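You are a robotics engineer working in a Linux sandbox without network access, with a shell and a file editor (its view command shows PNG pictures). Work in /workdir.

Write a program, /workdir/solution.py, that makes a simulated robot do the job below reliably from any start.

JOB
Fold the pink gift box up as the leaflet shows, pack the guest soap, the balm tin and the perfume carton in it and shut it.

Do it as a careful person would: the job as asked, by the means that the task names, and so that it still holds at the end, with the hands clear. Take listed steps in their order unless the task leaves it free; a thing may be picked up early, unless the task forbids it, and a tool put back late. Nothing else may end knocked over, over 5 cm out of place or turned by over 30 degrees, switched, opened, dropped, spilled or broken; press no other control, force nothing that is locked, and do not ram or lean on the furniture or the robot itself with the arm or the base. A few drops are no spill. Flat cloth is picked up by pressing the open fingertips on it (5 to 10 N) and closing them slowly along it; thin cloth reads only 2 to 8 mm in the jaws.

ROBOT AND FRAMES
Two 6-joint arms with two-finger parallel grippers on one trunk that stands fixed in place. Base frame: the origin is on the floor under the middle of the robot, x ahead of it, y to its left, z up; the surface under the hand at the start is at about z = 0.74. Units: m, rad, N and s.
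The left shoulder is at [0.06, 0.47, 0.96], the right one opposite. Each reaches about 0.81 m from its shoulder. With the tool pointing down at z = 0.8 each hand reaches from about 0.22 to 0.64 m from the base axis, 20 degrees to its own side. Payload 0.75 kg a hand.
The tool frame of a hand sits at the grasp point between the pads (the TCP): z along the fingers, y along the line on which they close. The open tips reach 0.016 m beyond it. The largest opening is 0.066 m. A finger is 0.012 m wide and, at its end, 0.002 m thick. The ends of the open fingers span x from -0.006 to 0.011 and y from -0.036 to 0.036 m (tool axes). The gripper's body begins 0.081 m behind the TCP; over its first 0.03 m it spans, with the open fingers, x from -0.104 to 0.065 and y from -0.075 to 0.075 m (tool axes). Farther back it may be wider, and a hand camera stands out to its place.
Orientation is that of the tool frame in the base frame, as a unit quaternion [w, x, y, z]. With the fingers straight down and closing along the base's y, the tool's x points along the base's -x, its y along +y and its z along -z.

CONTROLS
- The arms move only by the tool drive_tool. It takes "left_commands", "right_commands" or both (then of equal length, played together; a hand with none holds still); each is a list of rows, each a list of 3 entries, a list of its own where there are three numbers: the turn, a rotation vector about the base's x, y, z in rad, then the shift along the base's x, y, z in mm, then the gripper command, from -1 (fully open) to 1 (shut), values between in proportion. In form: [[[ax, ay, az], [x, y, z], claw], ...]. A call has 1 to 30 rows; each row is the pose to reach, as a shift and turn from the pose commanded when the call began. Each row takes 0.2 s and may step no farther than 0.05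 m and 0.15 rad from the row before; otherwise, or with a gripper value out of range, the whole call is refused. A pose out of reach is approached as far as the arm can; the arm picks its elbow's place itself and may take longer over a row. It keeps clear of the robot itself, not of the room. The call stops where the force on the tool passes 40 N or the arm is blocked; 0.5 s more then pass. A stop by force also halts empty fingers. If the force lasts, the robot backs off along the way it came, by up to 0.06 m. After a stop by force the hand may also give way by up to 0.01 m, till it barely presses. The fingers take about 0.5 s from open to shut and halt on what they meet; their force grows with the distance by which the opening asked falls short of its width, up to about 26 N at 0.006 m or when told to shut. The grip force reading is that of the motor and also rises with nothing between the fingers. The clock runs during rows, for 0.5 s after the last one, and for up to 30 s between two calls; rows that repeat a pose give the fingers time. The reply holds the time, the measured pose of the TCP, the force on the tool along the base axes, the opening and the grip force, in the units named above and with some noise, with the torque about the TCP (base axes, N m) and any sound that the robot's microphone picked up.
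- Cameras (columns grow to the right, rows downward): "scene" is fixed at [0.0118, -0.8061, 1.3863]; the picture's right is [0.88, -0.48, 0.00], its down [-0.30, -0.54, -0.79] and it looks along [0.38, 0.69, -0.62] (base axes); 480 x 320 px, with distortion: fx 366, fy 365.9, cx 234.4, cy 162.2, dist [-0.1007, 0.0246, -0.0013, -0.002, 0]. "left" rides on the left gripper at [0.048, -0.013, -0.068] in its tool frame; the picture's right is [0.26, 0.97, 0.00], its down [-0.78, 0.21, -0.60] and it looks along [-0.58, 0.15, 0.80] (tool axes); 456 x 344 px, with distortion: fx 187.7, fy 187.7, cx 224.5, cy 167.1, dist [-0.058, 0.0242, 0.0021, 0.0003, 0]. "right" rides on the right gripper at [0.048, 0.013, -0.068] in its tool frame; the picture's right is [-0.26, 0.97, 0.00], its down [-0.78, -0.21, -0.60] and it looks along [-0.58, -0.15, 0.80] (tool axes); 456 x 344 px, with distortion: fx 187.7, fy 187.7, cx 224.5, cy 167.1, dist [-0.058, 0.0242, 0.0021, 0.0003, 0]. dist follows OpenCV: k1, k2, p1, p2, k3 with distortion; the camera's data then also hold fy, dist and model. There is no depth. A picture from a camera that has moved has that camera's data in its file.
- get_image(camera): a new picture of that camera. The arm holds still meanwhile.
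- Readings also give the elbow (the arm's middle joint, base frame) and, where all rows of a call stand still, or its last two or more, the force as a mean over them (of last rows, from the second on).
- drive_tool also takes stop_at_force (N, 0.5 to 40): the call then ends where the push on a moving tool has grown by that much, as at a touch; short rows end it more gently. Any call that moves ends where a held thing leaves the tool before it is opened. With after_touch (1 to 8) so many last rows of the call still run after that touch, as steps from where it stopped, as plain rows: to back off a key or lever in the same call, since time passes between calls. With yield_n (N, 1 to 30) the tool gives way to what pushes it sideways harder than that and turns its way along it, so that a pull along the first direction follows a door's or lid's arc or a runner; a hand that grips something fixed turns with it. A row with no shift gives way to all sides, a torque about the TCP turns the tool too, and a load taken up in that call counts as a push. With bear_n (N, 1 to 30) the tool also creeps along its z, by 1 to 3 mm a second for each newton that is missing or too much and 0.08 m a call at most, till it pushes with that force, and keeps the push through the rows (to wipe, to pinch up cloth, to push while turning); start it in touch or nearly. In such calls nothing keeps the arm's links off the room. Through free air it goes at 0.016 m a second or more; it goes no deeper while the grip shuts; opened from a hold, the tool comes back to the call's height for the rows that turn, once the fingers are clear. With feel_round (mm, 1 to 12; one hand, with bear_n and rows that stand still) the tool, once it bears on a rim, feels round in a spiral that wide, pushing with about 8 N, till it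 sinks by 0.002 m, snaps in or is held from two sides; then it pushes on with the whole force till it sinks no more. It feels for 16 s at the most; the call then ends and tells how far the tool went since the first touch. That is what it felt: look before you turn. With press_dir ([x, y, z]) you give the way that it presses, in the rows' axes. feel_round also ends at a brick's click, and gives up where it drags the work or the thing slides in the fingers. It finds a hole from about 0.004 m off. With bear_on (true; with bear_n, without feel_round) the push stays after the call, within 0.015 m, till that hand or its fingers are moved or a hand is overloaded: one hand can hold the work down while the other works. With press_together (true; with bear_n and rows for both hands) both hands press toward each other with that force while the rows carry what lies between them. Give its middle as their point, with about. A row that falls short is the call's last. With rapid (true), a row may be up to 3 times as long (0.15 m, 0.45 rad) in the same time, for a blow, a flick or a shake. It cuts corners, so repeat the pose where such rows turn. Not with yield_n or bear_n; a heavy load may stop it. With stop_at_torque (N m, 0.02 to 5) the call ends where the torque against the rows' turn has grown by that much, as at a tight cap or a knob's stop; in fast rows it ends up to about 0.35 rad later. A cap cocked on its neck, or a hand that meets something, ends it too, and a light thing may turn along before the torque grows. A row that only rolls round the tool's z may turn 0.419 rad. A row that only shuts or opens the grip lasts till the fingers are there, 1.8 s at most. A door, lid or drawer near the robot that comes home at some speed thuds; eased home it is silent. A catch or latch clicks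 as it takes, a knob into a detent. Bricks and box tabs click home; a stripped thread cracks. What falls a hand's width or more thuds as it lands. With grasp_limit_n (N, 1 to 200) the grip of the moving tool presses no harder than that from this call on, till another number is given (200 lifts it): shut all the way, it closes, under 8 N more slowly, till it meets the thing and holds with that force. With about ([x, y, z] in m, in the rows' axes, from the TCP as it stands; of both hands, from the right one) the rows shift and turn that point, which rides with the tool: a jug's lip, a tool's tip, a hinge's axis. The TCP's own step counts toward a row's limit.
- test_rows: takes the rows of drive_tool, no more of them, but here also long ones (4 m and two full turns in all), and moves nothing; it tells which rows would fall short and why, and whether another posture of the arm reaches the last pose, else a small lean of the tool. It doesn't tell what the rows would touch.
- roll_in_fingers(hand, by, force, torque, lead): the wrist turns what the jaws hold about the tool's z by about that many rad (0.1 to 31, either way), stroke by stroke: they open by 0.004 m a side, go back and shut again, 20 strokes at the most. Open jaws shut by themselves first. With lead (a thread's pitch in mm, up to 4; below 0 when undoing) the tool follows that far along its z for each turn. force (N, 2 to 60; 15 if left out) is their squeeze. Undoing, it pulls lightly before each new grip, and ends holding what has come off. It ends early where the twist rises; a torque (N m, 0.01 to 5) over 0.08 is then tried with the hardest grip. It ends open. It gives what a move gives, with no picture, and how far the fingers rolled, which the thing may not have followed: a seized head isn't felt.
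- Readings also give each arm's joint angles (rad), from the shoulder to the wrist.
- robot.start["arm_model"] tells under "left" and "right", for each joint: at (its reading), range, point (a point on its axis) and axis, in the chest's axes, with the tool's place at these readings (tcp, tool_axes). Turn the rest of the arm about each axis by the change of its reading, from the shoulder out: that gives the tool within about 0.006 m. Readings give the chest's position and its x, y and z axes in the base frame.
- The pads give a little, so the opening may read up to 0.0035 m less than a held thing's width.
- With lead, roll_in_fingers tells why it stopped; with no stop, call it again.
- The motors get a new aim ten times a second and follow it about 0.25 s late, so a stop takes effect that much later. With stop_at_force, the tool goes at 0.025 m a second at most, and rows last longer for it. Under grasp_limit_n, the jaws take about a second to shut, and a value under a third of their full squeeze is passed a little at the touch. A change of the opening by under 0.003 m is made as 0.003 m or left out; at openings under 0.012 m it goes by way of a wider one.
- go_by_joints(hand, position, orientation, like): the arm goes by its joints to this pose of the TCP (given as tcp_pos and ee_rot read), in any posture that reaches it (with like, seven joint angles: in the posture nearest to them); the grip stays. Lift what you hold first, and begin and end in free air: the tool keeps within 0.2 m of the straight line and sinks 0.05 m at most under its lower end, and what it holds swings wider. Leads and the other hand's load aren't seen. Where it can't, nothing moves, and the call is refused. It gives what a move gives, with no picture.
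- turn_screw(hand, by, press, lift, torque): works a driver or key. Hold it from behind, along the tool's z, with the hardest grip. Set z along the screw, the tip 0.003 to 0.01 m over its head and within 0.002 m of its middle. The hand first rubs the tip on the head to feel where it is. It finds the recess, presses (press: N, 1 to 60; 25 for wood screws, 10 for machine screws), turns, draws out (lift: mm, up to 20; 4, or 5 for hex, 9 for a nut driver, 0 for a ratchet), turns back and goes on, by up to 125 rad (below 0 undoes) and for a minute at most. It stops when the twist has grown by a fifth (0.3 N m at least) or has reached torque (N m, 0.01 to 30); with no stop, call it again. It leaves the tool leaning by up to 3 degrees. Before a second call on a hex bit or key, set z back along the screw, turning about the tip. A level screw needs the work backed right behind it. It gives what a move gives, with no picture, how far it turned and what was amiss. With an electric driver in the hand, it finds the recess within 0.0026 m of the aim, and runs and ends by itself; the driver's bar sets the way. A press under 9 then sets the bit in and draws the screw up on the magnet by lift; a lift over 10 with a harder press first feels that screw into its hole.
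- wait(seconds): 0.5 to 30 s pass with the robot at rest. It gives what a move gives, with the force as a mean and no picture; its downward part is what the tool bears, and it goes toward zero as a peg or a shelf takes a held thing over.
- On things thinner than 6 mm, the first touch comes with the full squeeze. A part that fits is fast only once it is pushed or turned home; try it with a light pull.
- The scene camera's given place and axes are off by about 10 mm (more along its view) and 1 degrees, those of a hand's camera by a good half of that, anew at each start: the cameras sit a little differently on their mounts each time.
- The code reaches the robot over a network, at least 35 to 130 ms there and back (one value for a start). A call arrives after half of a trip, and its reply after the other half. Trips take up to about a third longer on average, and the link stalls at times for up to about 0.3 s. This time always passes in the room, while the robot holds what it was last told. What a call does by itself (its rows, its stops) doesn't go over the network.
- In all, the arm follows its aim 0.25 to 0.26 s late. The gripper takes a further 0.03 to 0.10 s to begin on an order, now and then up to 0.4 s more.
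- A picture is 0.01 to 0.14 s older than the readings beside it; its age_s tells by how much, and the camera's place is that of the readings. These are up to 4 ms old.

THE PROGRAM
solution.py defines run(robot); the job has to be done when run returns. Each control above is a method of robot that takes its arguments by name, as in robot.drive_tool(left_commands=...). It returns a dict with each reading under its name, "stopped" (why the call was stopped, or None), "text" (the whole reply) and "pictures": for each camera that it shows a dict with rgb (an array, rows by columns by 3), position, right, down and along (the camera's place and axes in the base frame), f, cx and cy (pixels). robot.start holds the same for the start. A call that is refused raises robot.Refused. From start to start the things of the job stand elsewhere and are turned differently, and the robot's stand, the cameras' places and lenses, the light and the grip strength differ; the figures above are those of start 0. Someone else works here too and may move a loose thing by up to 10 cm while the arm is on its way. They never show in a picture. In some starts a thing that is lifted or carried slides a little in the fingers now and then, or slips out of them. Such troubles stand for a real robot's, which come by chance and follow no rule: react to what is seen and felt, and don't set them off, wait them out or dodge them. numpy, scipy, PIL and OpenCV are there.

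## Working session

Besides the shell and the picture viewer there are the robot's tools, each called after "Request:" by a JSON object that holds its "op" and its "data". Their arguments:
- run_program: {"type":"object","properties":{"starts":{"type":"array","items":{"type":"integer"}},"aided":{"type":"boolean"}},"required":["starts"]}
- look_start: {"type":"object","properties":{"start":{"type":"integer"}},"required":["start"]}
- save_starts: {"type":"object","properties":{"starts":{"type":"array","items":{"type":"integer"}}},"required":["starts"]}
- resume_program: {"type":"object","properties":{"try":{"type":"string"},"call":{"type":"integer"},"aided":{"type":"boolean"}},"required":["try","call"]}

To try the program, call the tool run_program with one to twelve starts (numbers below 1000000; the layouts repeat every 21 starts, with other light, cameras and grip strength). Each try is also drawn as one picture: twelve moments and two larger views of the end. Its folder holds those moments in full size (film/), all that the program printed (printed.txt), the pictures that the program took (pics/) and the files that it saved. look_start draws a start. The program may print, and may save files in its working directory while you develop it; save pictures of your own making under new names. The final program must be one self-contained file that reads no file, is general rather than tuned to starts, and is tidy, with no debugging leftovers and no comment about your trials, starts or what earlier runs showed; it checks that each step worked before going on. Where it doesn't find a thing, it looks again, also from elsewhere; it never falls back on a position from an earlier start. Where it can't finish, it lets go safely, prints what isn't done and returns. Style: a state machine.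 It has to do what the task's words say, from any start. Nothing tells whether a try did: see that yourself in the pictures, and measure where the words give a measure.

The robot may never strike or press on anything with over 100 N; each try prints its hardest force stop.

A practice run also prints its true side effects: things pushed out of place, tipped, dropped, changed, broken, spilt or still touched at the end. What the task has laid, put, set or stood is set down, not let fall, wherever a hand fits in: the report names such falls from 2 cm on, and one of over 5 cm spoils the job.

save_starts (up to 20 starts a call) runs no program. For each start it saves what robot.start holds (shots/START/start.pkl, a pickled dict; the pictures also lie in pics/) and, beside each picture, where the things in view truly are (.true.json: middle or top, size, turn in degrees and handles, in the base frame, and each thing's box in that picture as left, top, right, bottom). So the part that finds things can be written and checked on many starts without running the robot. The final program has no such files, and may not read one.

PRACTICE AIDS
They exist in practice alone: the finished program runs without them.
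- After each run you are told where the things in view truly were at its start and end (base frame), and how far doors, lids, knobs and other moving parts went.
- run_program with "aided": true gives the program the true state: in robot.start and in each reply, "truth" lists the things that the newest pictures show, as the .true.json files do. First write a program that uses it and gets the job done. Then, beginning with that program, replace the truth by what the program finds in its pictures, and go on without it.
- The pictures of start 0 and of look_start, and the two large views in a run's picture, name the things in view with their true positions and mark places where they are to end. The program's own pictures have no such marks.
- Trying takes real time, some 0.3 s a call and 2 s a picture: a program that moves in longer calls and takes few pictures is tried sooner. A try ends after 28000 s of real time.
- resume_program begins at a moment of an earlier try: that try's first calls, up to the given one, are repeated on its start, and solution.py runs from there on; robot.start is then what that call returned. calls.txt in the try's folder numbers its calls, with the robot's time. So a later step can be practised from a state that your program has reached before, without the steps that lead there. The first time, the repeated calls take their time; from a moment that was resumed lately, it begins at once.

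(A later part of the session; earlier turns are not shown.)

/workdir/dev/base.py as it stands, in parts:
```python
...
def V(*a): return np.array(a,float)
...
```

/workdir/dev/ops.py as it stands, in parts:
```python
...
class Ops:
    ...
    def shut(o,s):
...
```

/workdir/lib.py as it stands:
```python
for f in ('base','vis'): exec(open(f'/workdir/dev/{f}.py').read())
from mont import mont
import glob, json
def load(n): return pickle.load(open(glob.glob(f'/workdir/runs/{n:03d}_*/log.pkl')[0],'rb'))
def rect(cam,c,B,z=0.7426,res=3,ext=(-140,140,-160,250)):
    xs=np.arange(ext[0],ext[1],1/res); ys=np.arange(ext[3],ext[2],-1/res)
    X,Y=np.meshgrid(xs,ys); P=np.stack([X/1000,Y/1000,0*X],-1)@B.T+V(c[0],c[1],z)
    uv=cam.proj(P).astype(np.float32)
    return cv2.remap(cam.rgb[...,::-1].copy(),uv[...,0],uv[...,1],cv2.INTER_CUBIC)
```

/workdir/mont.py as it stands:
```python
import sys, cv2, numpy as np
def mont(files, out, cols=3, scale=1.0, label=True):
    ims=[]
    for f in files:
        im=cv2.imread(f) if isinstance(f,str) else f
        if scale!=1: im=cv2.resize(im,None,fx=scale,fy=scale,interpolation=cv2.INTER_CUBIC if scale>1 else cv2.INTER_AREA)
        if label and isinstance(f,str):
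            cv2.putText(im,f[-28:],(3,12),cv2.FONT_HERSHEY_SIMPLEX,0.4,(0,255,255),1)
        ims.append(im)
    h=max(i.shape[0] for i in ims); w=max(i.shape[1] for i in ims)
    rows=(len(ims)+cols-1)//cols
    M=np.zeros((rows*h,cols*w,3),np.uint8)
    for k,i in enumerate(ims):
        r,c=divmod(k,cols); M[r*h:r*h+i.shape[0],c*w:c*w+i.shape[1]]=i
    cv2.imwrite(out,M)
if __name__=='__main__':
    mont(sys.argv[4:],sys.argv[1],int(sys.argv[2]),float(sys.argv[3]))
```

View /workdir/view/a.png

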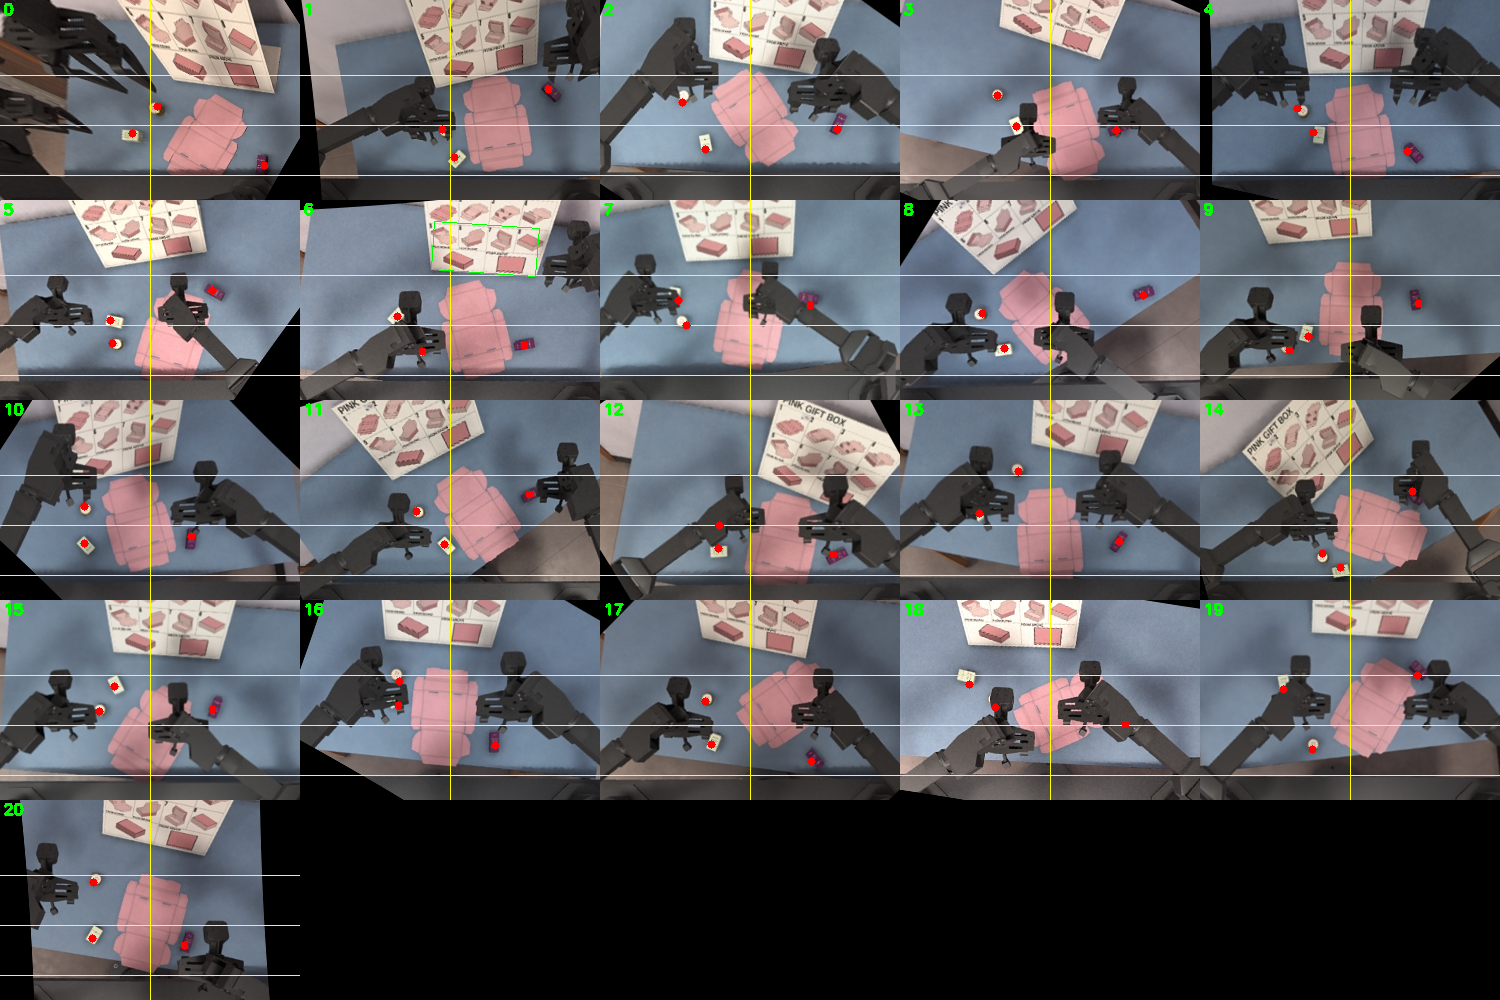

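```bash
cd /workdir
cat > t.py <<'E'
from lib import *
out={}
for i in range(21):
    S=pickle.load(open(f'shots/{i}/start.pkl','rb'))
    for c in('scene','left','right'):
        cam=Cam(S['pictures'][c]); im=cv2.GaussianBlur(cam.rgb.astype(np.float32),(0,0),.8); r,g,b=im.transpose(2,0,1)
        blue=(b-r>.2*b+6)&(g>r); ref=np.median(im[blue],0); out.setdefault('table',[]).append([ref[0]/ref[1],ref[2]/ref[1],ref[1]/100])
        n=im/ref*V(.78,1,1.27)
        def add(k,px):
            if len(px)>3: m=np.median(px,0); out.setdefault(k,[]).append([m[0]/m[1],m[2]/m[1],m[1]])
        if c!='scene': add('finger',n[-25:,200:260].reshape(-1,3)) if 0 else None
        for t in json.load(open(f'shots/{i}/pics/000_{c}.true.json'))['things']:
            if t['name'] in('guest soap','balm tin','perfume carton','pink gift box'):
                k=[k for k in t if 'box' in k][0]; l,u,rr,d=np.clip(np.array(t[k]).astype(int),0,999); px=n[u:d,l:rr][~blue[u:d,l:rr]]
                px=px[(px.max(1)>1)] if t['name']!='perfume carton' else px[(px[:,0]>1.3*px[:,1])&(px[:,1]<.7)]
                if len(px)>.35*(d-u)*(rr-l): add(t['name'],px)
for k,v in out.items(): print(k,len(v),'R/G',np.percentile(np.array(v)[:,0],[0,10,50,90,100]).round(2),'B/G',np.percentile(np.array(v)[:,1],[0,10,50,90,100]).round(2),'G',np.percentile(np.array(v)[:,2],[0,10,50,90,100]).round(2))
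print([t for t in json.load(open('shots/1/pics/000_scene.true.json'))['things'] if 'pink' not in t['name']])
E
python3 t.py
```

```text
numpy/_core/fromnumeric.py:3860: RuntimeWarning: Mean of empty slice.
  return _methods._mean(a, axis=axis, dtype=dtype,
numpy/_core/_methods.py:136: RuntimeWarning: invalid value encountered in divide
  ret = um.true_divide(
Traceback (most recent call last):
  File "/workdir/t.py", line 14, in <module>
    k=[k for k in t if 'box' in k][0]; l,u,rr,d=np.clip(np.array(t[k]).astype(int),0,999); px=n[u:d,l:rr][~blue[u:d,l:rr]]
      ~~~~~~~~~~~~~~~~~~~~~~~~~~~~^^^
IndexError: list index out of range
```

```bash
cd /workdir && ls && ls dev && cat dev/base.py dev/rig.py
```

```text
__pycache__
at.py
ba.py
cal13.pkl
cal4.pkl
cal7.pkl
dev
dry.py
fing.py
hid.py
lay.py
lib.py
mk.sh
mont.py
outline.py
pics
runs
shots
solution.py
start0
t.py
view
views.pkl
base.py
base0.py
e1.py
e2.py
e3.py
e4.py
e5.py
e6.py
e7.py
e8.py
e9.py
main.py
ops.py
rig.py
vis.py
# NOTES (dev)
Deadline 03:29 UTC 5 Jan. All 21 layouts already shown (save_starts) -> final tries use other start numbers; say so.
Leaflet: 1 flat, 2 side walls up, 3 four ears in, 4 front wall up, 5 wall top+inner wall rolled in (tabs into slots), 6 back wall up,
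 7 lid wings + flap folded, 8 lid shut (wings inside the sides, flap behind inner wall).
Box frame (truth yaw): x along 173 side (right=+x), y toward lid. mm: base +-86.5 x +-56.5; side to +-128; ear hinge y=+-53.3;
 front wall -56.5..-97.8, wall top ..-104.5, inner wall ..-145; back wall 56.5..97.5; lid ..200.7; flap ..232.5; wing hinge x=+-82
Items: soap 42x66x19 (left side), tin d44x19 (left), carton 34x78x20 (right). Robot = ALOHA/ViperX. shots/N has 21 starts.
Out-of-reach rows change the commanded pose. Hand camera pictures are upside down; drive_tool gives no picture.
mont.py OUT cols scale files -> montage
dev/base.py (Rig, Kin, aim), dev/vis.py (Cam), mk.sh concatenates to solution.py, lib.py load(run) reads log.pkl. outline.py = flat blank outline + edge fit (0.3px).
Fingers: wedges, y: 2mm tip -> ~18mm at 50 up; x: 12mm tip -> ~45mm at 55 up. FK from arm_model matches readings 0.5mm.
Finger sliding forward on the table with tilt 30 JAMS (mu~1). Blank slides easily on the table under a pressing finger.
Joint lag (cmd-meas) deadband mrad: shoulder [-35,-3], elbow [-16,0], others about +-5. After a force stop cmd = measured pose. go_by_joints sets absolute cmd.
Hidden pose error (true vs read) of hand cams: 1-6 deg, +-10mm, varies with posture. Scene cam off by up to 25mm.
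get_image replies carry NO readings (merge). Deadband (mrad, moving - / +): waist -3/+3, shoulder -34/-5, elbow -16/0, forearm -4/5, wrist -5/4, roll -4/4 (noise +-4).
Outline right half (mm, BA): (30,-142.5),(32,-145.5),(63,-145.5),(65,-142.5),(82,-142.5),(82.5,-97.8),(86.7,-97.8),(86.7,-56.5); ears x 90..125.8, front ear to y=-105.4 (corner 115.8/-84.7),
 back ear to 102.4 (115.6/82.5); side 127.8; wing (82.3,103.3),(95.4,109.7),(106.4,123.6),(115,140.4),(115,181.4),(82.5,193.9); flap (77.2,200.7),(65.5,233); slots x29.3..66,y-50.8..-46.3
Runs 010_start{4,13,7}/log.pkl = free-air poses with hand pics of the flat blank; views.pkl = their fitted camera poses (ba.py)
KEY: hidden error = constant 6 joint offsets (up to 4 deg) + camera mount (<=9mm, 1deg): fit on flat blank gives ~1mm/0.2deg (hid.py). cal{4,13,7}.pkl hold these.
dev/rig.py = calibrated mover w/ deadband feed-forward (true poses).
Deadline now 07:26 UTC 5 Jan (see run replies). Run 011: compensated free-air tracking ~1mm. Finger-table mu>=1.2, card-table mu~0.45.
Arm stiffness: radial 3-4 N/mm, vertical ~1, tangential (waist) 0.2 -> use force feed-forward dq=K^-1 J^T F. Side wall lifted by edge friction to 8deg then slipped (push too weak/sideways).
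import numpy as np, cv2, pickle, time
from scipy.spatial.transform import Rotation as Rot
np.set_printoptions(precision=4,suppress=True,linewidth=200)
def R_of(q): return Rot.from_quat([q[1],q[2],q[3],q[0]]).as_matrix()
def q_of(R):
    q=Rot.from_matrix(R).as_quat(); return [float(q[3]),float(q[0]),float(q[1]),float(q[2])]
def rot(v): return cv2.Rodrigues(np.asarray(v,float))[0]
def rvec(R): return Rot.from_matrix(R).as_rotvec()
def Rx(a): return rot([np.radians(a),0,0])
def Ry(a): return rot([0,np.radians(a),0])
def Rz(a): return rot([0,0,np.radians(a)])
def unit(v): v=np.asarray(v,float); return v/np.linalg.norm(v)
def V(*a): return np.array(a,float)
DOWN=np.diag([-1.,1,-1])
def aim(az,tilt,roll=0):
    """fingers lean by tilt from straight down toward azimuth az; roll 0: jaws level, camera below/behind"""
    return Rz(az)@Ry(-tilt)@DOWN@Rz(roll)
class Kin:
    def __init__(s,m,chest):
        ix=[0,1,3,4,5,6]
        s.at=np.array(m['at'])[ix]; s.lim=np.array(m['range'])[ix]
        s.pt=np.array(m['point'])[ix]+chest; s.ax=np.array([unit(m['axis'][i]) for i in ix])
        s.p0=np.array(m['tcp'])+chest; u,_,vt=np.linalg.svd(np.array(m['tool_axes']).T); s.R0=u@vt
    def fk(s,q):
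        R=np.eye(3); t=np.zeros(3); P=[];A=[]
        for i in range(6):
            P.append(R@s.pt[i]+t); A.append(R@s.ax[i])
            Ri=rot(s.ax[i]*(q[i]-s.at[i])); t=t+R@(s.pt[i]-Ri@s.pt[i]); R=R@Ri
        p=R@s.p0+t; P=np.array(P);A=np.array(A)
        J=np.vstack([np.cross(A,p-P).T,A.T])
        return p,R@s.R0,J,P
    def ik(s,p,R,q):
        q=np.array(q,float)
        for it in range(60):
            pp,RR,J,_=s.fk(q); e=np.r_[p-pp,0.2*rvec(R@RR.T)]
            if np.linalg.norm(e)<1e-5: break
            J=J*np.array([1,1,1,.2,.2,.2])[:,None]
            dq=J.T@np.linalg.solve(J@J.T+1e-5*np.eye(6),e); dq*=min(1,0.4/np.abs(dq).max())
            q=np.clip(q+dq,s.lim[:,0],s.lim[:,1])
        return q,np.linalg.norm(e)
IX=[0,1,3,4,5,6]
LAG=np.array([[-3,-33,-16,-4,-5,-4],[3,-4.5,0,5,4,4]])/1000
KP=V(50,280,280,60,120,25)
class Arm:
    def __init__(s,name,st):
        s.name=name; s.kin=Kin(st['arm_model'][name],V(0,0,0.96)); s.off=np.zeros(6)
        s.read(st); s.cmd=(np.array(st[name+'_tcp_pos']),R_of(st[name+'_ee_rot'])); s.qd=s.q.copy(); s.lag=np.zeros(6); s.qf=np.zeros(6); s.push=np.zeros(3); s.qi=np.zeros(6)
        s.g=float(np.clip(1-2*s.w/0.066,-1,1))
    def read(s,r):
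        if s.name+'_tcp_pos' not in r: return
        q=np.array(r[s.name+'_joint angles'])[IX]; s.q=q
        s.w=r[s.name+'_width']; s.F=np.array(r.get(s.name+'_mean force',r[s.name+'_wrist_force'])); s.meas=(np.array(r[s.name+'_tcp_pos']),R_of(r[s.name+'_ee_rot']))
    def pose(s): return s.kin.fk(s.q+s.off)[:2]
    def goal(s): return s.kin.fk(s.qd+s.off)[:2]
    def plan(s,way,step,turn):
        p0,R0=s.goal(); g=s.g; q=s.qd+s.off; out=[]; F0=s.push
        for w in way:
            g0=g
            p=p0 if w[0] is None else np.asarray(w[0],float); R=R0 if w[1] is None else w[1]; g=w[2] if len(w)>2 and w[2] is not None else g; F=np.asarray(w[3],float) if len(w)>3 else np.zeros(3)
            rv=rvec(R@R0.T); n=int(max(np.linalg.norm(p-p0)/step,np.linalg.norm(rv)/turn,np.linalg.norm(F-F0)/4))+1
            for k in range(1,n+1):
                q,e=s.kin.ik(p0+(p-p0)*k/n,rot(rv*k/n)@R0,q)
                if e>2e-3: raise Exception(f'{s.name} unreachable {p} {e} {q}')
                Fk=F0+(F-F0)*k/n; _,Rk,J,_=s.kin.fk(q)
                if len(w)<4 or not F.any(): s.qi=s.qi*(n-k)/(n-k+1)
                out.append((q-s.off,g0+(g-g0)*k/n,Fk,s.qi+J.T@np.r_[Fk,np.cross(Rk[:,2]*0.016,Fk)]/KP))
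            p0,R0,F0=p,R,F
        return out
def balls(a,q,g):
    p,R,_,P=a.kin.fk(q+a.off); w=(1-g)*16.5; k=13 if a.name=='right' else -13
    B=np.array([(0,y,-80,28) for y in(-48,-24,0,24,48)]+[(-5,0,-115,38),(0,0,-160,35),(0,0,-200,42),(-88,0,-110,32),(-50,0,-118,15),(50,k,-72,15)]+[(x,s*(w+y),z,r) for s in(1,-1) for x,y,z,r in((5,7,-15,12),(7,10,-42,19))])/1000
    return np.vstack([B[:,:3]@R.T+p,P[3]]),np.r_[B[:,3],0.04]
class Rig:
    def __init__(s,robot):
        s.r=robot; s.last=robot.start; s.log=[]; s.truth={}
        s.arm={h:Arm(h,robot.start) for h in('left','right')}; s.L=s.arm['left']; s.R=s.arm['right']
        s.note(robot.start,'start')
    def note(s,r,what,**k):
        s.last={**s.last,**r}
        for a in s.arm.values(): a.read(r)
        for x in r:
            if 'sound' in x or 'heard' in x: print('  SOUND',x,r[x])
        for t in r.get('truth') or []: s.truth[t['name'].replace('pink gift box ','')]=t
        s.log.append(dict(what=what,r=r,q={h:a.q.copy() for h,a in s.arm.items()},qd={h:a.qd.copy() for h,a in s.arm.items()},qc={h:a.qd+a.qf+a.lag for h,a in s.arm.items()},w={h:a.w for h,a in s.arm.items()},truth=dict(s.truth),**k))
    def save(s): pickle.dump(s.log,open('log.pkl','wb'))
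    def pic(s,c):
        r=s.r.get_image(camera=c); s.note(r,'pic'); return r['pictures'][c]
    def jump(s,h,p,R,like=None):
        a=s.arm[h]; q,e=a.kin.ik(p,R,a.q if like is None else like); assert e<1e-3
        q=q-a.off; p,R=a.kin.fk(q)[:2]
        r=s.r.go_by_joints(hand=h,position=p.tolist(),orientation=q_of(R),like=np.insert(q,2,0).tolist()); a.cmd=(p,R); a.qd=q; a.lag=np.zeros(6); a.qf=np.zeros(6); a.push=np.zeros(3); s.note(r,'jump')
    def send(s,rows,opt={}):
        n=max(len(v) for v in rows.values())
        for h in rows: rows[h]+=[rows[h][-1]]*(n-len(rows[h]))
        cl=[]
        for i in range(n):
            (A,ra),(B,rb)=[balls(a,*(rows[h][i][:2] if h in rows else (a.qd,a.g))) for h,a in s.arm.items()]
            X=np.vstack([A,B]); r=np.r_[ra,rb]
            cl.append([(np.linalg.norm(A[:,None]-B,axis=2)-ra[:,None]-rb).min(),(np.hypot(np.maximum(X[:,0]-.177,0),np.maximum(X[:,2]-.833,0))-r).min(),(X[:,2]-r)[r>.0125].min()-.74])
        cl=np.min(cl,0)*1000; wr=min(abs(x[0][4]) for v in rows.values() for x in v); dq=max(np.abs(np.diff([s.arm[h].qd]+[x[0] for x in v],axis=0)).max() for h,v in rows.items())
        if (cl<[8,15,10]).any() or dq>.35: print('  CLEAR hand/platform/table',cl.round(),'wrist',round(wr,2),'dq',round(dq,2),[f.name+str(f.lineno) for f in __import__('traceback').extract_stack()[-5:-3]])
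        for i in range(0,n,30):
            kw={}
            for h,v in rows.items():
                a=s.arm[h]; p0,R0=a.cmd; kw[h+'_commands']=[]
                for j,(q,g,F,qf) in enumerate(v[i:i+30],i):
                    g=v[-1][1] if j==n-1 else v[j-1][1] if j and abs(v[j-1][1]-a.g)>0.095 and not 0<abs(v[j-1][1]-v[-1][1])<0.095 else a.g
                    d=q+qf-a.qd-a.qf; a.qf=qf; a.push=F; a.lag=np.where(d>3e-4,LAG[1],np.where(d<-3e-4,LAG[0],a.lag)); a.qd=q; a.g=g
                    p,R=a.kin.fk(q+qf+a.lag)[:2]; a.cmd=(p,R)
                    kw[h+'_commands'].append([rvec(R@R0.T).tolist(),((p-p0)*1000).tolist(),float(g)])
            r=s.r.drive_tool(**kw,**opt); s.note(r,'go',opt=opt)
            bad=[k for k in r if 'out of reach' in k]
            if r['stopped'] and 'held thing' in r['stopped']:
                k=i+int(r['stopped'].split()[3])-1; print('  slip at',k,'of',n)
                for h,v in rows.items():
                    a=s.arm[h]; a.qd,_,a.push,a.qf=v[k]; q=a.qd+a.qf+a.lag; a.cmd=a.kin.fk(q)[:2]
                    s.note(s.r.go_by_joints(hand=h,position=a.cmd[0].tolist(),orientation=q_of(a.cmd[1]),like=np.insert(q,2,0).tolist()),'sync')
                return s.send({h:v[k:] for h,v in rows.items()},opt)
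            if r['stopped'] or bad:
                print('  !!',(r['stopped'] or '')[:90],[(k[:5],r[k]) for k in bad])
                for h in s.arm:
                    a=s.arm[h]
                    if r['stopped'] and (h in rows or 'force' in r['stopped']) or any(k.startswith(h) for k in bad): a.cmd=a.meas; a.qd=a.q.copy(); a.lag=np.zeros(6); a.qf=np.zeros(6); a.push=np.zeros(3)
                return False
        return True
    def go(s,step=0.028,turn=0.1,opt={},**ways):
        return s.send({h:s.arm[h].plan(w if isinstance(w,list) else [w],step,turn) for h,w in ways.items()},opt)
    def show(s,tag,*hs,tip=V(0,0,0.016),frame=None):
        c,B,_=frame or s.box(); o=f'{tag:7s}'; s.log[-1]['tag']=tag
        for h in hs:
            a=s.arm[h]; p,R=a.pose(); pd,Rd=a.goal(); f=lambda v:' '.join(f'{x:.1f}' for x in v)
            o+=f" {h[0]} tip[{f(B.T@(p+R@tip-c)*1000)}] err[{f(B.T@(p+R@tip-pd-Rd@tip)*1000)}] F[{f(B.T@a.F)}] w{a.w*1000:.1f}"
        print(o,'|',s.angles())
    def angles(s):
        ab=lambda n:''.join(w[0] for w in n.split()).upper() if ' ' in n else n
        b=s.truth['pink gift box']
        return f"({b['centre'][0]*1000:.0f},{b['centre'][1]*1000:.0f},{b['centre'][2]*1000-740:.0f}) {b['yaw']:.0f} t{b.get('tilt')} "+' '.join(f"{ab(n)}={t['now']:.0f}" for n,t in sorted(s.truth.items()) if 'now' in t and s.changed(n,round(t['now'])))
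    seen={}
    def changed(s,n,v):
        c=s.seen.get(n,0)!=v; s.seen[n]=v; return c
    def box(s):
        b=s.truth['pink gift box']; return V(b['centre'][0],b['centre'][1],0.74),Rz(b['yaw']),b['yaw']
def setup(g,st):
    for h,v in pickle.load(open(f'/workdir/cal{st}.pkl','rb')).items(): g.arm[h].off=v[0]; g.arm[h].mount=v[1:]
    g.jump('left',V(0.25,0.36,1.02),aim(-30,10)); g.jump('right',V(0.25,-0.36,1.02),aim(30,10)); g.pic('scene')
def claw(w): return 1-2*w/66.
def ST(g):
    c=g.truth['pink gift box']['centre']; return {335:4,314:13,358:7}[round(c[0]*1000)]
def resume(robot,name):
    L=pickle.load(open(f'/workdir/runs/{name}/log.pkl','rb')); st=robot.start
    l=[x for x in L if x['r'].get('clock')==st['clock']][-1]; g=Rig.__new__(Rig); g.r=robot; g.last=st; g.log=[L[0]]; g.truth=l['truth']
    g.arm={h:Arm(h,L[0]['r']) for h in('left','right')}
    for h,a in g.arm.items():
        v=pickle.load(open(f"/workdir/cal{name.split('start')[1]}.pkl",'rb'))[h]; a.off=v[0]; a.mount=v[1:]; a.read(st); a.qd=l['qd'][h]; a.cmd=a.kin.fk(l['qc'][h])[:2]; a.lag=l['qc'][h]-a.qd; a.g=float(np.clip(1-2*a.w/0.066,-1,1))
    return g
```

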